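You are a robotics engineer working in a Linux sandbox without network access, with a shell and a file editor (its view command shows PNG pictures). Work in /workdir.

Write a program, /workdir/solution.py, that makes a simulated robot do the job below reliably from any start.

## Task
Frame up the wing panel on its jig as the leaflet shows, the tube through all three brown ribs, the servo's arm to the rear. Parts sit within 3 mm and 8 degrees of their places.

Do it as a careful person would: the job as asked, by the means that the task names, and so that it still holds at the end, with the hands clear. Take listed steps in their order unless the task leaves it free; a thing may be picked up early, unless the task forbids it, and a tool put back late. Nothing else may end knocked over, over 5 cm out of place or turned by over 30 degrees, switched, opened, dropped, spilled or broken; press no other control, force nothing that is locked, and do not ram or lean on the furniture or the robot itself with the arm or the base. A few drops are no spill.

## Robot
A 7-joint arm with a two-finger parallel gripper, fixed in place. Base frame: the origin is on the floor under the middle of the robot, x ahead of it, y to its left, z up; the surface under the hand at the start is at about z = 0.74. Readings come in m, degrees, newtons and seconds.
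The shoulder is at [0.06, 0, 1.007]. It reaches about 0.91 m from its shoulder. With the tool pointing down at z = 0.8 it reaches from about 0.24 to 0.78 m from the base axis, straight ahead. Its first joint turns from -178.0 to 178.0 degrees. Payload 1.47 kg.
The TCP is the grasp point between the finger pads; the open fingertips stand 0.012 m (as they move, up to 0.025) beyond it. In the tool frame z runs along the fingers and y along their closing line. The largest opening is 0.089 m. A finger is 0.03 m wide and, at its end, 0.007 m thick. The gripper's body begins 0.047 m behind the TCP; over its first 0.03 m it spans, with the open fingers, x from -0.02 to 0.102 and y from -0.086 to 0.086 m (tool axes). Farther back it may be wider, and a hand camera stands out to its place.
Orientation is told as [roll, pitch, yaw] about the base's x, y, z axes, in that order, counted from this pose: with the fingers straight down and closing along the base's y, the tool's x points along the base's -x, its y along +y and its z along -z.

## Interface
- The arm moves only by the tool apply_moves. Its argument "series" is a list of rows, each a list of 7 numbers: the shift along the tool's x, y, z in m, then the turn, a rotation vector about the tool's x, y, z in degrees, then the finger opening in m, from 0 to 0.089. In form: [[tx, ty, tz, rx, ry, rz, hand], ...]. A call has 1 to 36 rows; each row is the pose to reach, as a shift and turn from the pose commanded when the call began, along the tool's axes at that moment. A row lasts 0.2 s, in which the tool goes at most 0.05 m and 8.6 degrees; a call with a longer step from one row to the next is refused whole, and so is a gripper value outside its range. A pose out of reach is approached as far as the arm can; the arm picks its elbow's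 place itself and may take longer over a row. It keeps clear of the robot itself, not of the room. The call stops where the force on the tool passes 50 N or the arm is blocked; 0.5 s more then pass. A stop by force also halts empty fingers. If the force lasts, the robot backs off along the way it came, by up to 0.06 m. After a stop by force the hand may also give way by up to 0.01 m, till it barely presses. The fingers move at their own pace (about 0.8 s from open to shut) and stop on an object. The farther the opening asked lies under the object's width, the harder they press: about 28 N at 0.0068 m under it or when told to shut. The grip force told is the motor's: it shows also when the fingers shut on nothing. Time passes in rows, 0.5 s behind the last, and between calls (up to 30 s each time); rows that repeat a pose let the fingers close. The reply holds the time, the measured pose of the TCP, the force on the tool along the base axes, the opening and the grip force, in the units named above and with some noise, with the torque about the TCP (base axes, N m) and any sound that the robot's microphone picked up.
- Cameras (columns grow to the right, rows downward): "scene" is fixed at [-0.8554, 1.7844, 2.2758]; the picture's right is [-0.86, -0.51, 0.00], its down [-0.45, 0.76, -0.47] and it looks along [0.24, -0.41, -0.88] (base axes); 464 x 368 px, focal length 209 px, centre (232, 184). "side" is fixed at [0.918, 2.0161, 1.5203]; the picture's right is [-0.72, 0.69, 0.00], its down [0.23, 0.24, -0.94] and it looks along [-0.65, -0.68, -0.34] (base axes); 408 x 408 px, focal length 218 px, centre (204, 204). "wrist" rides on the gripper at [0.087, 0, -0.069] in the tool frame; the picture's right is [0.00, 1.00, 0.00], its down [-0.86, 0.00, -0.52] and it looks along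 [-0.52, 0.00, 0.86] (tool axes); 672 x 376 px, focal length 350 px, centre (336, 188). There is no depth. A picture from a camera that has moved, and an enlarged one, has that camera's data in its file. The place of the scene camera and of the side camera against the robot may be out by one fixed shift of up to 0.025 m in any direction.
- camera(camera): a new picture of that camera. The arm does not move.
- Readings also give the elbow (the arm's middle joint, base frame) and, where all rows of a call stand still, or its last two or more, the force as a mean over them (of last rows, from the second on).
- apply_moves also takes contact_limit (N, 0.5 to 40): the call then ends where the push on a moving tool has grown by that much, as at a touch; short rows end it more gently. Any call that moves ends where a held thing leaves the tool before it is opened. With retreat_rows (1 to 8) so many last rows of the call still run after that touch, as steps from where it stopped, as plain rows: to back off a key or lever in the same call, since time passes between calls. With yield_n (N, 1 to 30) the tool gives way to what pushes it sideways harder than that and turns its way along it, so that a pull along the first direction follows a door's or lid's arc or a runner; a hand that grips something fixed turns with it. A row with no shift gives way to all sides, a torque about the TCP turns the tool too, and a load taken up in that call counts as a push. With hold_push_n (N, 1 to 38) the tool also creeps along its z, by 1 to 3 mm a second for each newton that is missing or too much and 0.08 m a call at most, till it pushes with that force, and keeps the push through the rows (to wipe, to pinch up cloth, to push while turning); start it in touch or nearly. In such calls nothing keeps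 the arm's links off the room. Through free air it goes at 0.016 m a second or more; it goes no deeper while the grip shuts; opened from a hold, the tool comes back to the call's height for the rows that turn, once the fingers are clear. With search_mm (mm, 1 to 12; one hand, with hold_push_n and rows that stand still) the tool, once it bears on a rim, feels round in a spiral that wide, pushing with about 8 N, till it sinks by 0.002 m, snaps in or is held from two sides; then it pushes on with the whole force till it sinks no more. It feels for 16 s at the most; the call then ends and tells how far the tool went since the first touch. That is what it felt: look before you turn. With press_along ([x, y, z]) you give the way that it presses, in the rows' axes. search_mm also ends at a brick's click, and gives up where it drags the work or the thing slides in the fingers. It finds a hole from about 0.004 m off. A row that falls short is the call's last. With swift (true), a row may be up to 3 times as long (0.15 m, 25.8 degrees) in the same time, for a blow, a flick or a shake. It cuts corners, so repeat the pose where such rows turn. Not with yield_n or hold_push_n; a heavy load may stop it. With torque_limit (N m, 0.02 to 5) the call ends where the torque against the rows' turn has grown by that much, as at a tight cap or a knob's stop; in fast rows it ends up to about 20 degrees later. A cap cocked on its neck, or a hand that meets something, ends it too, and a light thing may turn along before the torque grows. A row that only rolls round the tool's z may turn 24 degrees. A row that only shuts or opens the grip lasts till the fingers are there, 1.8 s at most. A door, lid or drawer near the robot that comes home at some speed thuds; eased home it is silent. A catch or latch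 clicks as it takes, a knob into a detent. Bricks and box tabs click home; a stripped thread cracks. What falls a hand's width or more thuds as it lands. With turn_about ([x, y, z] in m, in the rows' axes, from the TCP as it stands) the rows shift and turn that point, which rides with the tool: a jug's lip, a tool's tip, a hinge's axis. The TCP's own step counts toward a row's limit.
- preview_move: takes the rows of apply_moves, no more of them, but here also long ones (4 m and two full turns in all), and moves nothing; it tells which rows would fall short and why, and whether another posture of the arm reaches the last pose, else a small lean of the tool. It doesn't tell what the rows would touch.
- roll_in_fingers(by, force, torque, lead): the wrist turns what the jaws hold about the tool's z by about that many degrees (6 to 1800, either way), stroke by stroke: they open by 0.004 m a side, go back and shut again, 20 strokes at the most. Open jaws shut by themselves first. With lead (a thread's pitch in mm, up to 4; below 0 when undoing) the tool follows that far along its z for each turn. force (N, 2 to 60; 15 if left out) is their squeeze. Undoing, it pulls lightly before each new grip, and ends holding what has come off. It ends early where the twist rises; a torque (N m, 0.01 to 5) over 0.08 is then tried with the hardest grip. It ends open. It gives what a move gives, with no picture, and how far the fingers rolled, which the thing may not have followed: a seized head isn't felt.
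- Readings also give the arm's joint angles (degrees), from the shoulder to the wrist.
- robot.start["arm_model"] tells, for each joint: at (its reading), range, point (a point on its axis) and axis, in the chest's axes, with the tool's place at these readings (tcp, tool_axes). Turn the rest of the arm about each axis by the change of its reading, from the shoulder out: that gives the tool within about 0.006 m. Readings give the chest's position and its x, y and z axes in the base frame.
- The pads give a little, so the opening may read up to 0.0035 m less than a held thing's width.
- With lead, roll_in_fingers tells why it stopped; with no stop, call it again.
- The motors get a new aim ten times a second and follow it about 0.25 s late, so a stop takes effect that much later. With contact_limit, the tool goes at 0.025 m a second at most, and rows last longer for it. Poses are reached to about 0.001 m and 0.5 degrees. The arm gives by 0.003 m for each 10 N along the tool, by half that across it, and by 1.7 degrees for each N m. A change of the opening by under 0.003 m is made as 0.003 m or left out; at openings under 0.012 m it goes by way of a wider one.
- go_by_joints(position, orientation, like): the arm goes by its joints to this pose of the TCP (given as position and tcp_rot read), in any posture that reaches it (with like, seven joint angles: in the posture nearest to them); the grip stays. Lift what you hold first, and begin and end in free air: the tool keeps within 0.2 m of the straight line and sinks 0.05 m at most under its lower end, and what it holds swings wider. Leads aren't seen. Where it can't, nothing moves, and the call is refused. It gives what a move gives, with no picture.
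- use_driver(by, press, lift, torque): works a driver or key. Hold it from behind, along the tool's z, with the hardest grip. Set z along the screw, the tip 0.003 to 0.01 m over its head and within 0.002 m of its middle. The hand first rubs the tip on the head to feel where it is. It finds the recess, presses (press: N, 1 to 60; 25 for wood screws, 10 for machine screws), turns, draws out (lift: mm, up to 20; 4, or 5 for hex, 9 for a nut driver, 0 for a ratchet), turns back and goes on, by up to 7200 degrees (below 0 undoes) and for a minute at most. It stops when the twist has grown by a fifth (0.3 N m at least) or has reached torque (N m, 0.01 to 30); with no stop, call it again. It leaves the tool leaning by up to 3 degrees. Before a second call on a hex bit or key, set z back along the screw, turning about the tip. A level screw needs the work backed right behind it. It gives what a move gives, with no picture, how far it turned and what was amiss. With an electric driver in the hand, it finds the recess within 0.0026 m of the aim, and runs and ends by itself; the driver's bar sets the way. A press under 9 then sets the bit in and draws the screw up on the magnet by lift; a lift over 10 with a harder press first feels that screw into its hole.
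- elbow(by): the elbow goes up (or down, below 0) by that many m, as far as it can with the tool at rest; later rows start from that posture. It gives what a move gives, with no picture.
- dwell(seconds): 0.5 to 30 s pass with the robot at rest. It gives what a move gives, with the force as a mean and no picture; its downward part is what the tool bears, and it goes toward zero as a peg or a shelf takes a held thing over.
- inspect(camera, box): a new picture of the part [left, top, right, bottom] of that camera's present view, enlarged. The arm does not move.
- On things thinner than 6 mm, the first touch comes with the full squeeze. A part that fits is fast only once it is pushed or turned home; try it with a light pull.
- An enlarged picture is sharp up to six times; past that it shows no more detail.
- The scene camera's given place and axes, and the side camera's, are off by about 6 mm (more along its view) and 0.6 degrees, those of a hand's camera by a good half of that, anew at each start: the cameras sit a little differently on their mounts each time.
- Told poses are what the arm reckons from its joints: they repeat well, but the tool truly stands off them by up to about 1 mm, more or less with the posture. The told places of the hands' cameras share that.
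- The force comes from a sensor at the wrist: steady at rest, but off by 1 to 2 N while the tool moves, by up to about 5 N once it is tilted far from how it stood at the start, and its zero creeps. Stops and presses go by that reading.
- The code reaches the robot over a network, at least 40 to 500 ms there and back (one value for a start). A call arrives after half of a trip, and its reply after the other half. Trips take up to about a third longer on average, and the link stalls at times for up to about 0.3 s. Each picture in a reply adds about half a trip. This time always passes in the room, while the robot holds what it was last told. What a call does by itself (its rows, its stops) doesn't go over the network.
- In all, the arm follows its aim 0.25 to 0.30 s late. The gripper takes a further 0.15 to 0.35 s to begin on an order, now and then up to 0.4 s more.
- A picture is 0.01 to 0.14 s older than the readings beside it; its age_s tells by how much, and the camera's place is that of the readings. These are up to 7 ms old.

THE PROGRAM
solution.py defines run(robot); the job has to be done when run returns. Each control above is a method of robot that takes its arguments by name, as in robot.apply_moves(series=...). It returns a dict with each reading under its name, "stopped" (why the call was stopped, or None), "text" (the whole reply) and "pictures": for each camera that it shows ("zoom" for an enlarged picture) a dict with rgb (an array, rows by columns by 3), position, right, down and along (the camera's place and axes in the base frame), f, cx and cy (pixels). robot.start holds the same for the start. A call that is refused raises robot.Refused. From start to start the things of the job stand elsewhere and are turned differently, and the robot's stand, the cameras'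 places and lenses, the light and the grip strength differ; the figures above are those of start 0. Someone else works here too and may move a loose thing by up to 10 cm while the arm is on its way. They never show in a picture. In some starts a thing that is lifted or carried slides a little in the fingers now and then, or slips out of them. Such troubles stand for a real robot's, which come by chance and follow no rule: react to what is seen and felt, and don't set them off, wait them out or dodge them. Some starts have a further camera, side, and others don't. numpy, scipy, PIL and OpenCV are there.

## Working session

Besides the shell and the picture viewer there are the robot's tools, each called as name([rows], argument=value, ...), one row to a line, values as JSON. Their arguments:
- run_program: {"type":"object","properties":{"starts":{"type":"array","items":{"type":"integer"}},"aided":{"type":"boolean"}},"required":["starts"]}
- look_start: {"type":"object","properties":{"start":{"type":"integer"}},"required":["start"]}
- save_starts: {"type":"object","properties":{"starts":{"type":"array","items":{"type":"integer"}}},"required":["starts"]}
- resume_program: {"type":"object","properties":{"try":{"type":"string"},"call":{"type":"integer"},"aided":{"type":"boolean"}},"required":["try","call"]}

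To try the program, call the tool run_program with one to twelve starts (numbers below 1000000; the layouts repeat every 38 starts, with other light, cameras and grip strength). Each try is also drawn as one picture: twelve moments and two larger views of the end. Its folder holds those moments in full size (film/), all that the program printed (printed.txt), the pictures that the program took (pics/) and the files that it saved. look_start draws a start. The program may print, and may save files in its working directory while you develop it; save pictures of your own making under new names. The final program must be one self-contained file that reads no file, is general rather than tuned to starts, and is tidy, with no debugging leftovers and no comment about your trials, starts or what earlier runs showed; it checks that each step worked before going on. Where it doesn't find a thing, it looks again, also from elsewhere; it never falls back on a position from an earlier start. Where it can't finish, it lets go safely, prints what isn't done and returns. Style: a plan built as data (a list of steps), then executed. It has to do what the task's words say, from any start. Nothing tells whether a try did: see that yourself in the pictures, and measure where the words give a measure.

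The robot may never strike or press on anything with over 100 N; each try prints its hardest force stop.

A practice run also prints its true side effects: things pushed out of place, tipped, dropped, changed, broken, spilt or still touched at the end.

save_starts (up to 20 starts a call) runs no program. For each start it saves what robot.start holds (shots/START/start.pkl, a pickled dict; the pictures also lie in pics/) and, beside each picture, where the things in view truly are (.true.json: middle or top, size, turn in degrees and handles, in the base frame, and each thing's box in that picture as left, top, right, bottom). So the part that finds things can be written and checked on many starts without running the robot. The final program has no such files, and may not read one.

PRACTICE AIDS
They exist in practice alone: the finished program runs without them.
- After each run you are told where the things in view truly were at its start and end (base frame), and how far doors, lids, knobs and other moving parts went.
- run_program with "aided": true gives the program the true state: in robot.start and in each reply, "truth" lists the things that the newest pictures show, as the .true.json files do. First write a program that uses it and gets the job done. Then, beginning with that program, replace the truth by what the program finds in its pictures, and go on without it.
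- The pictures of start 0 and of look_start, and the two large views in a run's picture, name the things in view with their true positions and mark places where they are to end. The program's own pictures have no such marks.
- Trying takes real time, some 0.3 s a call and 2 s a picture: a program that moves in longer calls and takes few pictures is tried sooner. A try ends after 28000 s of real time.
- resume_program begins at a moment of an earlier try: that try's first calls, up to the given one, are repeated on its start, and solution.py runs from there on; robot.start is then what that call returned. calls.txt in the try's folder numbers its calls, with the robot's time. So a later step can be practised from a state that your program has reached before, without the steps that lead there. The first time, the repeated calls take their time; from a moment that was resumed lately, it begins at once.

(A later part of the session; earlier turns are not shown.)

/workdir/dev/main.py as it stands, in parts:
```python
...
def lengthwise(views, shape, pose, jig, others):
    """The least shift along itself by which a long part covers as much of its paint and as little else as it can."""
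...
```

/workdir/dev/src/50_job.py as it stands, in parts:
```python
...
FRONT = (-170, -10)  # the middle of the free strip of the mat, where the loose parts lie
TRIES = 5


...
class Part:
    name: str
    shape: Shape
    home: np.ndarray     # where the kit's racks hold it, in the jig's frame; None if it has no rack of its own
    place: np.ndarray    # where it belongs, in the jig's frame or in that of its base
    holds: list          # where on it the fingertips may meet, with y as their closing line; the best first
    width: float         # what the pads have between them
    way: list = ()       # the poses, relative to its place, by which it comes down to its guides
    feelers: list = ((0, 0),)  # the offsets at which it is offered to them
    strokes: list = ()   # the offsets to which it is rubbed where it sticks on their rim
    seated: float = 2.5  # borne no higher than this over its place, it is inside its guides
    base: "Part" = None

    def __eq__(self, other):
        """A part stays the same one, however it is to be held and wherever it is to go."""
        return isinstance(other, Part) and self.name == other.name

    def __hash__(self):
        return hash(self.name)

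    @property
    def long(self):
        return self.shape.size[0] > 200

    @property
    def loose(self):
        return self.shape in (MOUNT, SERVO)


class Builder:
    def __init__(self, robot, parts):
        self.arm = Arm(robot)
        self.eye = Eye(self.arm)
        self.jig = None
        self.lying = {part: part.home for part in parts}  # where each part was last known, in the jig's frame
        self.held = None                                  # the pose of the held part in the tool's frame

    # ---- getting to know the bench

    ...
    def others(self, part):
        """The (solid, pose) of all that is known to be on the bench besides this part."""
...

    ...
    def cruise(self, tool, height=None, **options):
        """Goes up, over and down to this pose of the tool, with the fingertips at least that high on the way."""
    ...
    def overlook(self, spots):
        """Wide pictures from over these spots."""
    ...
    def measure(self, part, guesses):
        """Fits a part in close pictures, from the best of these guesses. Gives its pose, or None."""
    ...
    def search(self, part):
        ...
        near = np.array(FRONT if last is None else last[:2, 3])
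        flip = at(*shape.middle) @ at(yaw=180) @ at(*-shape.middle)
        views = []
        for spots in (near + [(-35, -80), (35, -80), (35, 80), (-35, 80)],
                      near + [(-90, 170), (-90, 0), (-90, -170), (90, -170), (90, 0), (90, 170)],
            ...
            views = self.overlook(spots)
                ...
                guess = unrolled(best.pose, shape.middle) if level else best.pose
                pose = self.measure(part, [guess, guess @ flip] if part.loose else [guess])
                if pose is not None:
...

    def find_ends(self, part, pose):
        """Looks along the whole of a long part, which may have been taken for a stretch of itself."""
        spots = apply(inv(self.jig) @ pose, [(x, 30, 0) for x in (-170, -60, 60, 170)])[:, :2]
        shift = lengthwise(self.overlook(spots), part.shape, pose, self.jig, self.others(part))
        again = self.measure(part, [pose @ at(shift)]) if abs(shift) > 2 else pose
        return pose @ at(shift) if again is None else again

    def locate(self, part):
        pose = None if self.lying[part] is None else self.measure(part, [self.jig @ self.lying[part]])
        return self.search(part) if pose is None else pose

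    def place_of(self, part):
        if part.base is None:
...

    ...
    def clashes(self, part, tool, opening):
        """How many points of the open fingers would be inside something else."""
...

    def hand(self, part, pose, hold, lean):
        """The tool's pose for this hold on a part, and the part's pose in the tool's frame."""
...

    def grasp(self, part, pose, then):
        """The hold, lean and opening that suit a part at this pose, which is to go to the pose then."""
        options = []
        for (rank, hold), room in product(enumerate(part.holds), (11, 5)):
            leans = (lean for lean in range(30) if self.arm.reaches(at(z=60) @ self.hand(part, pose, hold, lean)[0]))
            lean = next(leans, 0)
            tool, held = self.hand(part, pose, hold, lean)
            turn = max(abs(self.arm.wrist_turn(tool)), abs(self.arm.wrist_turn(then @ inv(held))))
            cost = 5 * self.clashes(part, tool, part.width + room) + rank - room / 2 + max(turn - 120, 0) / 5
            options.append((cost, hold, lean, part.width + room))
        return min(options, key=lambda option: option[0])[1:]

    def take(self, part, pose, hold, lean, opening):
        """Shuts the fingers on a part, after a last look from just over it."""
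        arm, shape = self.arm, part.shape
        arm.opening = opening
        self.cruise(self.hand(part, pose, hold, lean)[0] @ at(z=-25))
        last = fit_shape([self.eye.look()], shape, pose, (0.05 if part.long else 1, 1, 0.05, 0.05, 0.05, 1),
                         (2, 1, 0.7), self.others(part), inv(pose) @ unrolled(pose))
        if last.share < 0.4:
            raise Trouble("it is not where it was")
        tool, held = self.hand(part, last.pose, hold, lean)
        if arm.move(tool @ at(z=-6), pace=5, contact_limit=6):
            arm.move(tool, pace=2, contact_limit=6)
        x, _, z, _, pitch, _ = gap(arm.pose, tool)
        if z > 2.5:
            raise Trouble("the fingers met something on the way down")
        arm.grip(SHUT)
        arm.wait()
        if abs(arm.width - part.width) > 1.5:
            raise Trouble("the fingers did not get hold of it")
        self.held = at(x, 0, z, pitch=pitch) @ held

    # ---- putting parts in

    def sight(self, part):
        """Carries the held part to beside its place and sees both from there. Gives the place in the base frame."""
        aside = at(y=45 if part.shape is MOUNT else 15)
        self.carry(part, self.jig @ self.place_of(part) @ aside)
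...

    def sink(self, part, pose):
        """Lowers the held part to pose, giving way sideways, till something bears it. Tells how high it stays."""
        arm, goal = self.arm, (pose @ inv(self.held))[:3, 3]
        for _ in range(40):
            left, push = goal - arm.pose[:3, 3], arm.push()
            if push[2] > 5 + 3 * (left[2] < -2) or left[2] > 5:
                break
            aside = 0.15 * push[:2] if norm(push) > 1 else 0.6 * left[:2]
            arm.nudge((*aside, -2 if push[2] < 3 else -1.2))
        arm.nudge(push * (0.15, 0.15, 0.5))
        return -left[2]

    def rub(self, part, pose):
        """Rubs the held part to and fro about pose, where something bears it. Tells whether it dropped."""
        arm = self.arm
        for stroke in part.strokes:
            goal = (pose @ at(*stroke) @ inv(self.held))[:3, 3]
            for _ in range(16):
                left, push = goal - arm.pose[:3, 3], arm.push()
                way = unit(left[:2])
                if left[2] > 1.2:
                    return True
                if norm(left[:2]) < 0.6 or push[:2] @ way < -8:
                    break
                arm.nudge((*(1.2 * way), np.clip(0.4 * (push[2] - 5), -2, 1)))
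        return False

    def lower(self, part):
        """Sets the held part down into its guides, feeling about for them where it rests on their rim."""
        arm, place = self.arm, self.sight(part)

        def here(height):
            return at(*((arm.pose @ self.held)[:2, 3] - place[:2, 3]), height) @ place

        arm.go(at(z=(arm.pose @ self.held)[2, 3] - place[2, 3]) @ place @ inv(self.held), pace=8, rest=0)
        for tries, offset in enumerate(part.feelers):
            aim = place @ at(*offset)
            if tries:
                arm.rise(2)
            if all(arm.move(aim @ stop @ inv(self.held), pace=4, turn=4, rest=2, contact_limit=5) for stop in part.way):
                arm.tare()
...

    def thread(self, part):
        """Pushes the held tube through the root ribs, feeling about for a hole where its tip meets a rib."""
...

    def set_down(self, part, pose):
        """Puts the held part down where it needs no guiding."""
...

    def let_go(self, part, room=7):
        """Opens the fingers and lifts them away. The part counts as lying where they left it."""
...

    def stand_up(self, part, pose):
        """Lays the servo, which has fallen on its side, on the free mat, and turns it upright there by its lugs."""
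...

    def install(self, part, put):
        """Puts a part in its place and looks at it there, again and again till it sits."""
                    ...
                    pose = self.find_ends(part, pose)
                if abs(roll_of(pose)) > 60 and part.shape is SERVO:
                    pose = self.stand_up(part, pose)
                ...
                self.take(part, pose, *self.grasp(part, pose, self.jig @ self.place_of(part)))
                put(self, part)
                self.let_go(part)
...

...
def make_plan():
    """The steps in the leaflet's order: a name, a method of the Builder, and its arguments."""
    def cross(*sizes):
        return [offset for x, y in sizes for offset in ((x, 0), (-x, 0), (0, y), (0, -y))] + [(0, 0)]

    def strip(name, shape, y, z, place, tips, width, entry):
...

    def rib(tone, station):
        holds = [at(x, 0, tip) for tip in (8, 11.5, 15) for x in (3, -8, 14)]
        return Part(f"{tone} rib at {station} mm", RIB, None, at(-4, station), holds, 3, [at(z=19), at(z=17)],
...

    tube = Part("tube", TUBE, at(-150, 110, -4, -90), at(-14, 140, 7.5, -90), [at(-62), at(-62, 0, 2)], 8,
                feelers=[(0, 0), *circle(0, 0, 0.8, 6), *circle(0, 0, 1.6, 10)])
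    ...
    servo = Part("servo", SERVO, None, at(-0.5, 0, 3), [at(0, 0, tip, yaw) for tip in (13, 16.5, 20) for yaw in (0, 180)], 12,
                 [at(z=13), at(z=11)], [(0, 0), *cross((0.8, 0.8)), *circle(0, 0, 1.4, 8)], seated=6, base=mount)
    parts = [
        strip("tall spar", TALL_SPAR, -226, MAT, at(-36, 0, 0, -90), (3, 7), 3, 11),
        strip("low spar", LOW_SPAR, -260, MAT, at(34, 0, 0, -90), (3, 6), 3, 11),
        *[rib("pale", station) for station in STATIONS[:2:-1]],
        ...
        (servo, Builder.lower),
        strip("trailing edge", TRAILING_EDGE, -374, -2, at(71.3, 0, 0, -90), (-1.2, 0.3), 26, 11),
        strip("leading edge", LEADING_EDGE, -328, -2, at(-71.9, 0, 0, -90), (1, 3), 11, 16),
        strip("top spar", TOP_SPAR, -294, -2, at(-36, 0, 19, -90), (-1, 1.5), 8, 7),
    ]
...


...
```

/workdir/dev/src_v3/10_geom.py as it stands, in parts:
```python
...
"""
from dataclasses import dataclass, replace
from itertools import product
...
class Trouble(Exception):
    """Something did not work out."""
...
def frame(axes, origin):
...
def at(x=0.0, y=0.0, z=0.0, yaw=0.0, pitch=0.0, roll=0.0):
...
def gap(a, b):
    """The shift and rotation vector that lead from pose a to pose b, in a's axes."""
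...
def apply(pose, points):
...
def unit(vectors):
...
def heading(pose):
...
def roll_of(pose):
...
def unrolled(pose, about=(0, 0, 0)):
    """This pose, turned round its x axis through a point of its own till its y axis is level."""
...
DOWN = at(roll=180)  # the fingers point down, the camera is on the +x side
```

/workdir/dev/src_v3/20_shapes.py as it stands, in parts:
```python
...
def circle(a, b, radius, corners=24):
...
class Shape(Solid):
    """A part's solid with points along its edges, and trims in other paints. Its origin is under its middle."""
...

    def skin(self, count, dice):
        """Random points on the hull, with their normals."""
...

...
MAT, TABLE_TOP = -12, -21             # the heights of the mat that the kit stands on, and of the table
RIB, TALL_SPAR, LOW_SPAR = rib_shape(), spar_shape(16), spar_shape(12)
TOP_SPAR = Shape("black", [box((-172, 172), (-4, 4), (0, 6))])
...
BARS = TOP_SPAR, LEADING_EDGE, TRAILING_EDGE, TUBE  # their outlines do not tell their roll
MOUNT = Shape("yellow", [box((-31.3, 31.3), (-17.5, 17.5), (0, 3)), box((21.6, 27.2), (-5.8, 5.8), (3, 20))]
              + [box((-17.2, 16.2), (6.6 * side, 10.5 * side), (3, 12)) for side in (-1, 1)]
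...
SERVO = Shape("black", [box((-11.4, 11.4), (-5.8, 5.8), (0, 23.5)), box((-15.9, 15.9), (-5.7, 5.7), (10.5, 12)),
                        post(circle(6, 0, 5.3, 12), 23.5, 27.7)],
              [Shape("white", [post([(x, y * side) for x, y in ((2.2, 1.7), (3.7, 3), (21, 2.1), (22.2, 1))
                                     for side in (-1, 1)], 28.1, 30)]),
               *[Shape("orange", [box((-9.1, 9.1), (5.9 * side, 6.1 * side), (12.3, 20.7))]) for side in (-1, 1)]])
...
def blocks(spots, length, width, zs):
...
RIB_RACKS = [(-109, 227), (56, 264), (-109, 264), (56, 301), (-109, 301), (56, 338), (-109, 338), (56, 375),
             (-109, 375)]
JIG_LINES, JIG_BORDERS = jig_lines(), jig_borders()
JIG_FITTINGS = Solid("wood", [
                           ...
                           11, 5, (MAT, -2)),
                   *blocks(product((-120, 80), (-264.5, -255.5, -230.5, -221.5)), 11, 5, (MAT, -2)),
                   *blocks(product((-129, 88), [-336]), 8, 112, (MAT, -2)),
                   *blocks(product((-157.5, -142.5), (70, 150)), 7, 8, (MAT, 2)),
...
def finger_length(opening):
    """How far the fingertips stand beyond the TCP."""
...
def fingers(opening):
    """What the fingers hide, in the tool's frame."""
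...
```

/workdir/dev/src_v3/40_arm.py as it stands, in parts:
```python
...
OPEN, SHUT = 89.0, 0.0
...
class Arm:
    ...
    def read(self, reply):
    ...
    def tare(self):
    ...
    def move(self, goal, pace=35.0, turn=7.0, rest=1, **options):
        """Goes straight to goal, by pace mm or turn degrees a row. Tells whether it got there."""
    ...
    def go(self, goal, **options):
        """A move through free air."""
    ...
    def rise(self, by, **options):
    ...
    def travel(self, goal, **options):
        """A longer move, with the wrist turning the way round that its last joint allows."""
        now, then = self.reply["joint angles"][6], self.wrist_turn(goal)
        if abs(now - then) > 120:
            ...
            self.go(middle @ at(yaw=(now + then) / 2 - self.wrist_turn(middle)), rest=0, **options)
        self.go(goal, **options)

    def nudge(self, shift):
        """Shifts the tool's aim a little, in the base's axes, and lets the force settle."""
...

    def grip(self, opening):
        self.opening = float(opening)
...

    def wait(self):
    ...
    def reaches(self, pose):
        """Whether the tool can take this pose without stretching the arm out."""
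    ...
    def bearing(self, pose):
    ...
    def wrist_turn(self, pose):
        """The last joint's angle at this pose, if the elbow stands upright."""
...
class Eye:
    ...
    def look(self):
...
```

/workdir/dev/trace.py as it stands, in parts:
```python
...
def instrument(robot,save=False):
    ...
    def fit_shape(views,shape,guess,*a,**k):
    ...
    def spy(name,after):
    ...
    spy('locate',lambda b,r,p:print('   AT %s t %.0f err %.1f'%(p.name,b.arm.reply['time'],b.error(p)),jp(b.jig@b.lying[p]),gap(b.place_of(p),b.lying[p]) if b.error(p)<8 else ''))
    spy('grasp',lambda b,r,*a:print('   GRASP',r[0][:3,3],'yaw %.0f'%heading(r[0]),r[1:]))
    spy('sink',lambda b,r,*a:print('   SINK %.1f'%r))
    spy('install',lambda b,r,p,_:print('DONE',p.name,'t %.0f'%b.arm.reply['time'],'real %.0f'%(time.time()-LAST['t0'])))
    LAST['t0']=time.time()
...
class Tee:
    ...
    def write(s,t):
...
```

```bash
cd /workdir/dev; python3 - <<'E'
def sub(s,a,b):
    assert s.count(a)==1,(s.count(a),a)
    return s.replace(a,b)
def between(s,a,b,new):
    i=s.index(a);j=s.index(b,i);return s[:i]+new+s[j:]
p='src/40_arm.py';s=open(p).read()
s=between(s,'        now, then = self.reply["joint angles"][6]','        self.go(goal, **options)\n\n    def nudge','''        turn = self.bearing(goal) - self.bearing(self.pose) + self.reply["joint angles"][6] - self.wrist_turn(goal)
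        if abs(turn) > 120:
            halfway = at(*(self.pose[:3, 3] + goal[:3, 3]) / 2, turn / 2)
            self.go(halfway @ frame(self.pose[:3, :3], 0), rest=0, **options)
''')
s=sub(s,'''    def grip(self, opening):''','''    def relax(self):
        """Gives way to what pushes the tool, till it barely does."""
        for _ in range(6):
            if norm(self.push()) > 2.5:
                self.nudge(self.push() * (0.3, 0.3, 0.45))

    def grip(self, opening):''')
open(p,'w').write(s)

p='src/10_geom.py';s=open(p).read()
s=sub(s,'from dataclasses import','from collections import Counter\nfrom dataclasses import')
open(p,'w').write(s)

p='src/20_shapes.py';s=open(p).read()
s=sub(s,'JIG_LINES, JIG_BORDERS =','SPAR_RACKS = [(-20, -226), (-20, -260)]\nJIG_LINES, JIG_BORDERS =')
s=sub(s,'''                   *blocks(product((-120, 80), (-264.5, -255.5, -230.5, -221.5)), 11, 5, (MAT, -2)),
''','''                   *blocks([(x + block, y + side) for x, y in SPAR_RACKS for block in (-100, 100) for side in (-4.5, 4.5)],
                           11, 5, (MAT, -2)),
''')
s=sub(s,'MOUNT = Shape(','PLATES = RIB, TALL_SPAR, LOW_SPAR                   # they stand on an edge, and can fall flat\nMOUNT = Shape(')
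open(p,'w').write(s)

p='src/50_job.py';s=open(p).read()
s=sub(s,'''    strokes: list = ()   # the offsets to which it is rubbed where it sticks on their rim
''','''    strokes: list = ()   # how far it is rubbed to and fro where it sticks on their rim
    press: float = 7     # the most force that it gets, in N
''')
s=sub(s,'''        self.held = None                                  # the pose of the held part in the tool's frame
''','''        self.held = None                                  # the pose of the held part in the tool's frame
        self.fumbles = Counter()                          # how often each hold on a part has failed
''')
s=between(s,'    def find_ends(','    def locate(','''    def find_ends(self, part, pose):
        """Looks along the whole of a long part, which may have been taken for a stretch of itself."""
        spots = apply(inv(self.jig) @ pose, [(x, 0, 0) for x in (-170, -60, 60, 170)])[:, :2]
        spots += apply(at(yaw=heading(inv(self.jig) @ pose)), (0, 30, 0))[:2]
        shift = lengthwise(self.overlook(spots), part.shape, pose, self.jig, self.others(part))
        guesses = [pose @ at(shift)]
        if abs(roll_of(pose)) > FALLEN:
            guesses.append(guesses[0] @ part.shape.turned(roll=180))
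        again = self.measure(part, guesses)
        return guesses[0] if again is None else again

''')
s=sub(s,'''        flip = at(*shape.middle) @ at(yaw=180) @ at(*-shape.middle)
        views = []
''','')
s=sub(s,'[guess, guess @ flip]','[guess, guess @ shape.turned(yaw=180)]')
s=sub(s,'TRIES = 5\n','TRIES = 6\nFALLEN = 42         # a part that is rolled by more than this counts as fallen over\n')
s=between(s,'    def grasp(','    # ---- putting parts in','''    def grasp(self, part, pose, then):
        """The rank of the hold, the lean and the opening that suit a part at this pose, which is to go to then."""
        options = []
        for (rank, hold), room in product(enumerate(part.holds), (11, 5)):
            leans = (lean for lean in range(30) if self.arm.reaches(at(z=60) @ self.hand(part, pose, hold, lean)[0]))
            lean = next(leans, 0)
            tool, held = self.hand(part, pose, hold, lean)
            turn = max(abs(self.arm.wrist_turn(tool)), abs(self.arm.wrist_turn(then @ inv(held))))
            cost = 5 * self.clashes(part, tool, part.width + room) + rank - room / 2 + max(turn - 120, 0) / 5
            options.append((cost + 20 * self.fumbles[part, rank], rank, lean, part.width + room))
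        return min(options)[1:]

    def take(self, part, pose):
        """Shuts the fingers on a part, after a last look from just over it."""
        arm, shape = self.arm, part.shape
        rank, lean, arm.opening = self.grasp(part, pose, self.jig @ self.place_of(part))
        hold = part.holds[rank]
        self.fumbles[part, rank] += 1
        self.cruise(self.hand(part, pose, hold, lean)[0] @ at(z=-25))
        arm.tare()
        last = fit_shape([self.eye.look()], shape, pose, (0.05 if part.long else 1, 1, 0.05, 0.05, 0.05, 1),
                         (2, 1, 0.7), self.others(part), inv(pose) @ unrolled(pose))
        if last.share < 0.4 and (last.count or abs(hold[0, 3]) < 50):
            raise Trouble("it is not where it was")
        tool, held = self.hand(part, last.pose, hold, lean)
        if arm.move(tool @ at(z=-6), pace=5, contact_limit=6):
            arm.move(tool, pace=2, contact_limit=6)
        x, _, z, _, pitch, _ = gap(arm.pose, tool)
        if z > 2.5:
            raise Trouble("the fingers met something on the way down")
        arm.grip(SHUT)
        arm.wait()
        if abs(arm.width - part.width) > 1.5:
            raise Trouble("the fingers did not get hold of it")
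        self.held = at(x, 0, z, pitch=pitch) @ held
        self.fumbles[part, rank] -= 1

''')
s=between(s,'    def sink(','    def thread(','''    def sink(self, part, pose):
        """Lowers the held part to pose, giving way sideways, till something bears it. Tells how high it stays."""
        arm, goal = self.arm, (pose @ inv(self.held))[:3, 3]
        for _ in range(40):
            left, push = goal - arm.pose[:3, 3], arm.push()
            if push[2] > min(part.press, 5 + 2 * (left[2] < -2)) or left[2] > 5:
                break
            aside = 0.15 * push[:2] if norm(push) > 1 else 0.6 * left[:2]
            arm.nudge((*aside, -2 if push[2] < 0.3 * part.press else -1.2))
        arm.relax()
        return -left[2]

    def stroke(self, part, pose):
        """Slides the held part to pose on what bears it. Tells whether it "drops", is "blocked" or "arrives"."""
        arm, goal = self.arm, (pose @ inv(self.held))[:3, 3]
        for _ in range(24):
            left, push = goal - arm.pose[:3, 3], arm.push()
            way = unit(left[:2])
            if left[2] > 1.2:
                return "drops"
            if norm(left[:2]) < 0.6:
                return "arrives"
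            if push[:2] @ way < -part.press:
                break
            arm.nudge((*(1.2 * way), np.clip(0.4 * (push[2] - 0.7 * part.press), -2, 1)))
        return "blocked"

    def rub(self, part, pose):
        """Rubs the held part to and fro about pose. Tells whether it "drops", is "caught" from two sides or "free"."""
        for x, y in part.strokes:
            there = self.stroke(part, pose @ at(x, y))
            back = there if there == "drops" else self.stroke(part, pose @ at(-x, -y))
            if back == "drops":
                return "drops"
            if there == back == "blocked":
                self.arm.relax()
                return "caught"
        return "free"

    def settle(self, part, aim):
        """Works the held part down to aim. Tells whether it is inside its guides, where it can be left."""
        def here(height):
            return at(*((self.arm.pose @ self.held)[:2, 3] - aim[:2, 3]), height) @ aim

        height, outcome = self.sink(part, aim), "drops"
        for _ in range(3):
            if height > part.seated and outcome == "drops":
                outcome = self.rub(part, here(height))
                height = self.sink(part, here(0)) if outcome == "drops" else height
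        return height <= part.seated or outcome != "free"

    def lower(self, part):
        """Sets the held part down into its guides. If it stands in them already, it is not lifted out."""
        arm, way = self.arm, part.way
        off = gap(self.place_of(part), self.lying[part])
        if norm(off[:2]) < 4 and off[2] < way[-1][2, 3] and norm(off[3:]) < 10:
            place, way = arm.pose @ self.held @ inv(self.lying[part]) @ self.place_of(part), [at(z=off[2] + 2)]
        else:
            place = self.sight(part)
            arm.go(at(z=(arm.pose @ self.held)[2, 3] - place[2, 3]) @ place @ inv(self.held), pace=8, rest=0)
        for tries, offset in enumerate(part.feelers):
            aim = place @ at(*offset)
            if tries:
                arm.rise(2)
            for stop in way:
                if not arm.move(aim @ stop @ inv(self.held), pace=4, turn=4, rest=2, contact_limit=5):
                    break
            if self.settle(part, aim):
                self.held = inv(arm.pose) @ aim
                return
        raise Trouble("it does not go into its place")

''')
s=between(s,'    def stand_up(','    def install(','''    def turn_up(self, part, pose):
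        """Lays the servo, which has fallen on its side, on the free mat, and turns it upright there by its lugs."""
        side, spot = np.sign(roll_of(pose)), at(*FRONT, MAT)
        upright = at(yaw=90 + 90 * side)
        flat = upright @ at(z=5.8, roll=90 * side)
        for holds, place in (([at(0, y, z, yaw) for z in (1.5, 5) for y in (9, 11) for yaw in (90, -90)], flat),
                             ([at(0, 3, 15.2, -90, -62)], upright)):
            task = replace(part, holds=[inv(flat) @ hold for hold in holds], width=31.8, place=spot @ place, base=None)
            self.take(task, pose)
            self.set_down(task, task.place)
            self.let_go(task, 18)
            pose = self.locate(part)
            if norm(gap(self.jig @ task.place, pose)[3:]) > 30:
                raise Trouble("it did not stay as it was put down")
        return pose

    def tip_up(self, part, pose):
        """Lays a rib or spar that has fallen flat on an empty rack, and tips it off that between the open fingers."""
        arm, side, width = self.arm, np.sign(roll_of(pose)), part.shape.size[2]
        racks, xs, balance = (SPAR_RACKS, (-20, 20, -60, 60), 0.48 * width) if part.long else (RIB_RACKS, [-14], 9.6)
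        holds = [at(x, -side * depth, width / 2, roll=-90 * side) for depth in (3.5, 1.4) for x in xs]
        task = replace(part, holds=holds, width=width)
        middle, cage = balance - width / 2, width + 3.5
        taken = [spot[:2, 3] for other, spot in self.lying.items() if other != part and spot is not None]

        def hindrance(rack):
            tool = self.jig @ at(*rack, MAT) @ at(xs[0], side * (middle + 5), 1) @ DOWN @ at(z=-finger_length(cage))
            return self.clashes(task, tool, cage + 24) + 1e4 * (norm(np.subtract(taken, rack), axis=1).min() < 10)

        rack = at(*min(racks, key=hindrance), MAT)
        task.place = rack @ at(0, side * balance, 11.5, roll=90 * side)
        self.take(task, pose)
        self.set_down(task, task.place)
        lean = self.jig @ rack @ at(0, -side * middle) @ inv(task.place) @ inv(self.jig)
        self.lying[part], self.held = task.place, None
        arm.grip(cage)
        arm.wait()
        arm.tare()
        arm.move(at(z=-12) @ arm.pose, pace=2, contact_limit=2)
        start = at(z=0.7) @ arm.pose
        for across in (middle + 10.5, 12 - cage / 2, 9.5):
            arm.move(at(*(self.jig @ rack)[:3, 1] * side * (across - middle)) @ start, pace=1.5, rest=2, contact_limit=6)
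        self.lying[part] = rack @ at(0, side * 9.5)
        arm.grip(SHUT)
        self.let_go(part)
        return self.locate(part)

''')
s=sub(s,"        lean = self.jig @ rack @ at(0, -side * middle) @ inv(task.place) @ inv(self.jig)\n","")
s=between(s,'                if abs(roll_of(pose)) > 60 and','                put(self, part)','''                if abs(roll_of(pose)) > FALLEN and part.shape is SERVO:
                    pose = self.turn_up(part, pose)
                if abs(roll_of(pose)) > FALLEN and part.shape in PLATES:
                    pose = self.tip_up(part, pose)
                if abs(roll_of(pose)) > FALLEN:
                    raise Trouble("it has fallen over")
                self.take(part, pose)
''')
s=between(s,'    def cross(*sizes):','    tube = Part(','''    def strip(name, shape, home, place, tips, width, entry, seated=2.5):
        holds = [at(x, 0, tip) for tip in tips for x in (-20, 20, -60, 60, -100, 100)]
        strokes = [(0, 2), (0, 4)] if shape is TOP_SPAR else [(2, 0), (0, 2), (4, 0), (0, 3.5), (8, 0)]
        return Part(name, shape, home, place, holds, width, [at(z=entry + 3), at(z=entry + 1)],
                    strokes=strokes, seated=seated), Builder.lower

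    def rib(tone, station):
        holds = [at(x, 0, tip) for tip in (8, 11.5, 15, 18) for x in (-8, 3, 14)]
        holds += [at(x, 0, tip) for x, tip in ((-55, 8), (55, 3), (-64, 8), (64, 3), (-70, 6), (70, 3))]
        return Part(f"{tone} rib at {station} mm", RIB, None, at(-4, station), holds, 3, [at(z=19), at(z=17)],
                    strokes=[(1.5, 0), (0, 1.5), (3, 0), (0, 2.5)], press=3.5), Builder.lower

''')
s=sub(s,'[(0, 0), *cross((0.8, 0.8)), *circle(0, 0, 1.4, 8)]','[(0, 0), *circle(0, 0, 0.8, 4), (0, 0), *circle(0, 0, 1.4, 8)]')
s=sub(s,'TALL_SPAR, -226, MAT,','TALL_SPAR, at(*SPAR_RACKS[0], MAT),')
s=sub(s,'LOW_SPAR, -260, MAT,','LOW_SPAR, at(*SPAR_RACKS[1], MAT),')
s=sub(s,'TRAILING_EDGE, -374, -2, at(71.3, 0, 0, -90), (-1.2, 0.3), 26, 11)','TRAILING_EDGE, at(-20, -374, -2), at(71.3, 0, 0, -90), (-2.2, 0.2), 26, 11, 3.3)')
s=sub(s,'LEADING_EDGE, -328, -2,','LEADING_EDGE, at(-20, -328, -2),')
s=sub(s,'TOP_SPAR, -294, -2,','TOP_SPAR, at(-20, -294, -2),')
s=sub(s,'for x in (-8, 3, 14)]','for x in (3, -8, 14)]')
open(p,'w').write(s)

p='src/20_shapes.py';s=open(p).read()
s=sub(s,'''    def skin(self, count, dice):''','''    def turned(self, **angles):
        """The pose in which it is turned about its middle."""
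        return at(*self.middle, **angles) @ at(*-self.middle)

    def skin(self, count, dice):''')
open(p,'w').write(s)
s=open('trace.py').read()
s=sub(s,"print('   GRASP',r[0][:3,3],'yaw %.0f'%heading(r[0]),r[1:])","print('   GRASP',a[0].holds[r[0]][:3,3],'yaw %.0f'%heading(a[0].holds[r[0]]),r[1:])")
s=sub(s,"    spy('install'","    spy('rub',lambda b,r,*a:print('   RUB',r))\n    spy('install'")
open('trace.py','w').write(s)
E
./build.sh dbg.py trace.py; grep -h "GRASP" ../runs/026_start{78,9,105}/log.txt | sort | uniq -c | sort -rn | head -20
```

```text
built
     24    GRASP [-8.  0.  8.] yaw 0 (0, 14)
      6    GRASP [-20.   0.   3.] yaw 0 (0, 14)
      3    GRASP [-62.   0.   0.] yaw 0 (0, 19)
      3    GRASP [ 0.  0. 13.] yaw 0 (0, 23)
      2    GRASP [24.4  0.  14. ] yaw -90 (0, 16.6)
      2    GRASP [-20.   0.  -1.] yaw 0 (0, 19)
      1    GRASP [3. 0. 8.] yaw 0 (7, 14)
      1    GRASP [3. 0. 8.] yaw 0 (4, 14)
      1    GRASP [3. 0. 8.] yaw 0 (3, 14)
      1    GRASP [24.4  0.  14. ] yaw 90 (0, 16.6)
      1    GRASP [0.  4.3 9. ] yaw -45 (0, 42.8)
      1    GRASP [-20.   0.   1.] yaw 0 (3, 22)
      1    GRASP [-20.   0.   1.] yaw 0 (0, 22)
      1    GRASP [-20.    0.   -1.2] yaw 0 (21, 37)
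      1    GRASP [-20.    0.   -1.2] yaw 0 (11, 37)
      1    GRASP [-20.    0.   -1.2] yaw 0 (0, 37)
      1    GRASP [ 0.  -9.4  3. ] yaw -90 (0, 42.8)
```

```bash
cd /workdir/dev; ls; wc -l src/*; cat build.sh; cat src/40_arm.py
```

```text
Tm.pkl
Ts.pkl
a1.py
a2.py
a3.py
a4.py
b1.py
b2.py
b3.py
base.py
build.sh
c1.py
c2.py
cal0.pkl
d1.py
d2.py
dbg.py
e1.py
e2.py
e3.py
f1.py
four.py
kin.py
leaf.png
leaf_s.png
m1.png
m2.png
main.py
mont.py
obs.pkl
off.py
pfit.py
src
src_v1
src_v2
src_v3
st.py
t1.py
t2.py
t3.py
t4.py
t5.py
t6.py
t7.py
trace.py
vis0.py
   71 src/10_geom.py
  210 src/20_shapes.py
  290 src/30_vision.py
  142 src/40_arm.py
  565 src/50_job.py
 1278 total
#!/bin/bash
# build.sh [tail]
cd /workdir/dev; cat src/*.py > main.py
if [ -n "$1" ]; then cat main.py "$@" > ../solution.py; else cp main.py ../solution.py; fi
python3 -m py_compile ../solution.py && echo built
# ---------------------------------------------------------------- the arm and its camera

OPEN, SHUT = 89.0, 0.0
WRIST = (0, 0, -247)  # in the tool's frame
SHOULDER_REACH = 628  # how far from the shoulder the wrist's bend may go with the elbow still bent


class Arm:
    """Moves of the tool, in the base frame. Each starts from the measured pose."""

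    def __init__(self, robot):
        self.robot, self.opening, self.zero = robot, OPEN, np.zeros(6)
        self.read(robot.start)
        self.shoulder = (np.array(robot.start["arm_model"]["point"][1]) + robot.start["chest position"]) * 1000

    def read(self, reply):
        self.reply = reply
        roll, pitch, yaw = reply["tcp_rot"]
        self.pose = at(*np.array(reply["position"]) * 1000, yaw, pitch, roll) @ at(pitch=180)
        self.width = reply["grip_width"] * 1000
        self.load = np.r_[reply.get("mean force") or reply["contact_force"], reply["moment"]]

    def tare(self):
        self.zero = self.load

    def push(self):
        """The force on the tool."""
        return (self.load - self.zero)[:3]

    def rows(self, steps, **options):
        """Runs steps (shift and rotation vector, in the tool's axes). Tells whether nothing stopped them."""
        series = [[*map(float, step[:3] / 1000), *map(float, step[3:]), self.opening / 1000] for step in steps]
        self.read(self.robot.apply_moves(series=series, **options))
        if self.opening == SHUT and self.width < 1.2:
            raise Trouble("it is not between the fingers")
        return not self.reply["stopped"]

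    def move(self, goal, pace=35.0, turn=7.0, rest=1, **options):
        """Goes straight to goal, by pace mm or turn degrees a row. Tells whether it got there."""
        while True:
            start, way = self.pose, gap(self.pose, goal)
            count = int(max(norm(way[:3]) / pace, norm(way[3:]) / turn)) + 1
            steps = [way * k / count for k in range(1, min(count, 32) + 1)]
            if not self.rows(steps + steps[-1:] * rest, **options):
                return False
            if norm(gap(start @ twist(steps[-1]), self.pose)[:3]) > 10:
                return False
            if count <= 32:
                return True

    def go(self, goal, **options):
        """A move through free air."""
        if not self.move(goal, **options):
            raise Trouble(f"the arm did not get through ({self.reply['stopped'] or 'out of reach'})")

    def rise(self, by, **options):
        self.go(at(z=by) @ self.pose, **options)

    def travel(self, goal, **options):
        """A longer move, with the wrist turning the way round that its last joint allows."""
        turn = self.bearing(goal) - self.bearing(self.pose) + self.reply["joint angles"][6] - self.wrist_turn(goal)
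        if abs(turn) > 120:
            halfway = at(*(self.pose[:3, 3] + goal[:3, 3]) / 2, turn / 2)
            self.go(halfway @ frame(self.pose[:3, :3], 0), rest=0, **options)
        self.go(goal, **options)

    def nudge(self, shift):
        """Shifts the tool's aim a little, in the base's axes, and lets the force settle."""
        if not self.rows([np.r_[shift @ self.pose[:3, :3], 0, 0, 0]] * 3):
            raise Trouble(f"the arm was stopped ({self.reply['stopped']})")

    def relax(self):
        """Gives way to what pushes the tool, till it barely does."""
        for _ in range(6):
            if norm(self.push()) > 2.5:
                self.nudge(self.push() * (0.3, 0.3, 0.45))

    def grip(self, opening):
        self.opening = float(opening)
        self.rows(np.zeros((1, 6)))

    def wait(self):
        self.read(self.robot.dwell(seconds=0.5))

    def reaches(self, pose):
        """Whether the tool can take this pose without stretching the arm out."""
        arm = apply(pose, WRIST) - self.shoulder
        along = arm @ pose[:3, 2]
        return np.hypot(along, norm(arm - along * pose[:3, 2]) - 76) < SHOULDER_REACH

    def within_reach(self, pose):
        """This pose, with the wrist leaning towards the shoulder as far as it has to."""
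        hinge = at(*pose[:3, 3], yaw=self.bearing(pose))
        poses = [hinge @ at(pitch=-lean) @ inv(hinge) @ pose for lean in range(40)]
        return next(filter(self.reaches, poses), pose)

    def bearing(self, pose):
        x, y, _ = apply(pose, WRIST) - self.shoulder
        return np.degrees(np.arctan2(y, x))

    def wrist_turn(self, pose):
        """The last joint's angle at this pose, if the elbow stands upright."""
        return wrap(self.bearing(pose) - heading(pose))

    def swing(self, goal):
        """Goes to goal by the joints, into the posture with the elbow upright. High over the table only."""
        roll, pitch, yaw = Rotation.from_matrix((goal @ at(pitch=180))[:3, :3]).as_euler("xyz", degrees=True)
        like = [self.bearing(goal), 10, 0, 110, 0, 60, np.clip(self.wrist_turn(goal), -170, 170)]
        try:
            self.read(self.robot.go_by_joints(position=[float(v) for v in goal[:3, 3] / 1000],
                                              orientation=[float(roll), float(pitch), float(yaw)],
                                              like=[float(v) for v in like]))
        except self.robot.Refused as refusal:
            raise Trouble(f"the arm cannot get there ({refusal})")
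        if self.reply["stopped"]:
            raise Trouble(f"the arm was stopped ({self.reply['stopped']})")
        self.wait()


class Eye:
    """The hand camera, and how it really sits on the hand."""

    def __init__(self, arm):
        self.arm, self.balance, self.mounting = arm, np.ones(3), np.eye(4)
        self.seat = inv(arm.pose) @ View(arm.robot.start["pictures"]["wrist"], self.balance, self.mounting).told

    def view(self, picture):
        view = View(picture, self.balance, self.mounting)
        view.tool = view.told @ inv(self.seat)
        view.screens = [(fingers(self.arm.width), view.tool)]
        return view

    def look(self):
        return self.view(self.arm.robot.camera(camera="wrist")["pictures"]["wrist"])

    def stance(self, target, distance, yaw, pitch=0.0, above=8.0):
        """The tool's pose from which target shows that far away, that many degrees over the picture's middle."""
        tool = at(yaw=yaw, pitch=pitch) @ DOWN
        camera = tool @ self.seat @ self.mounting @ at(roll=above)
        return at(*(np.asarray(target) - apply(camera, (0, 0, distance)))) @ tool
```

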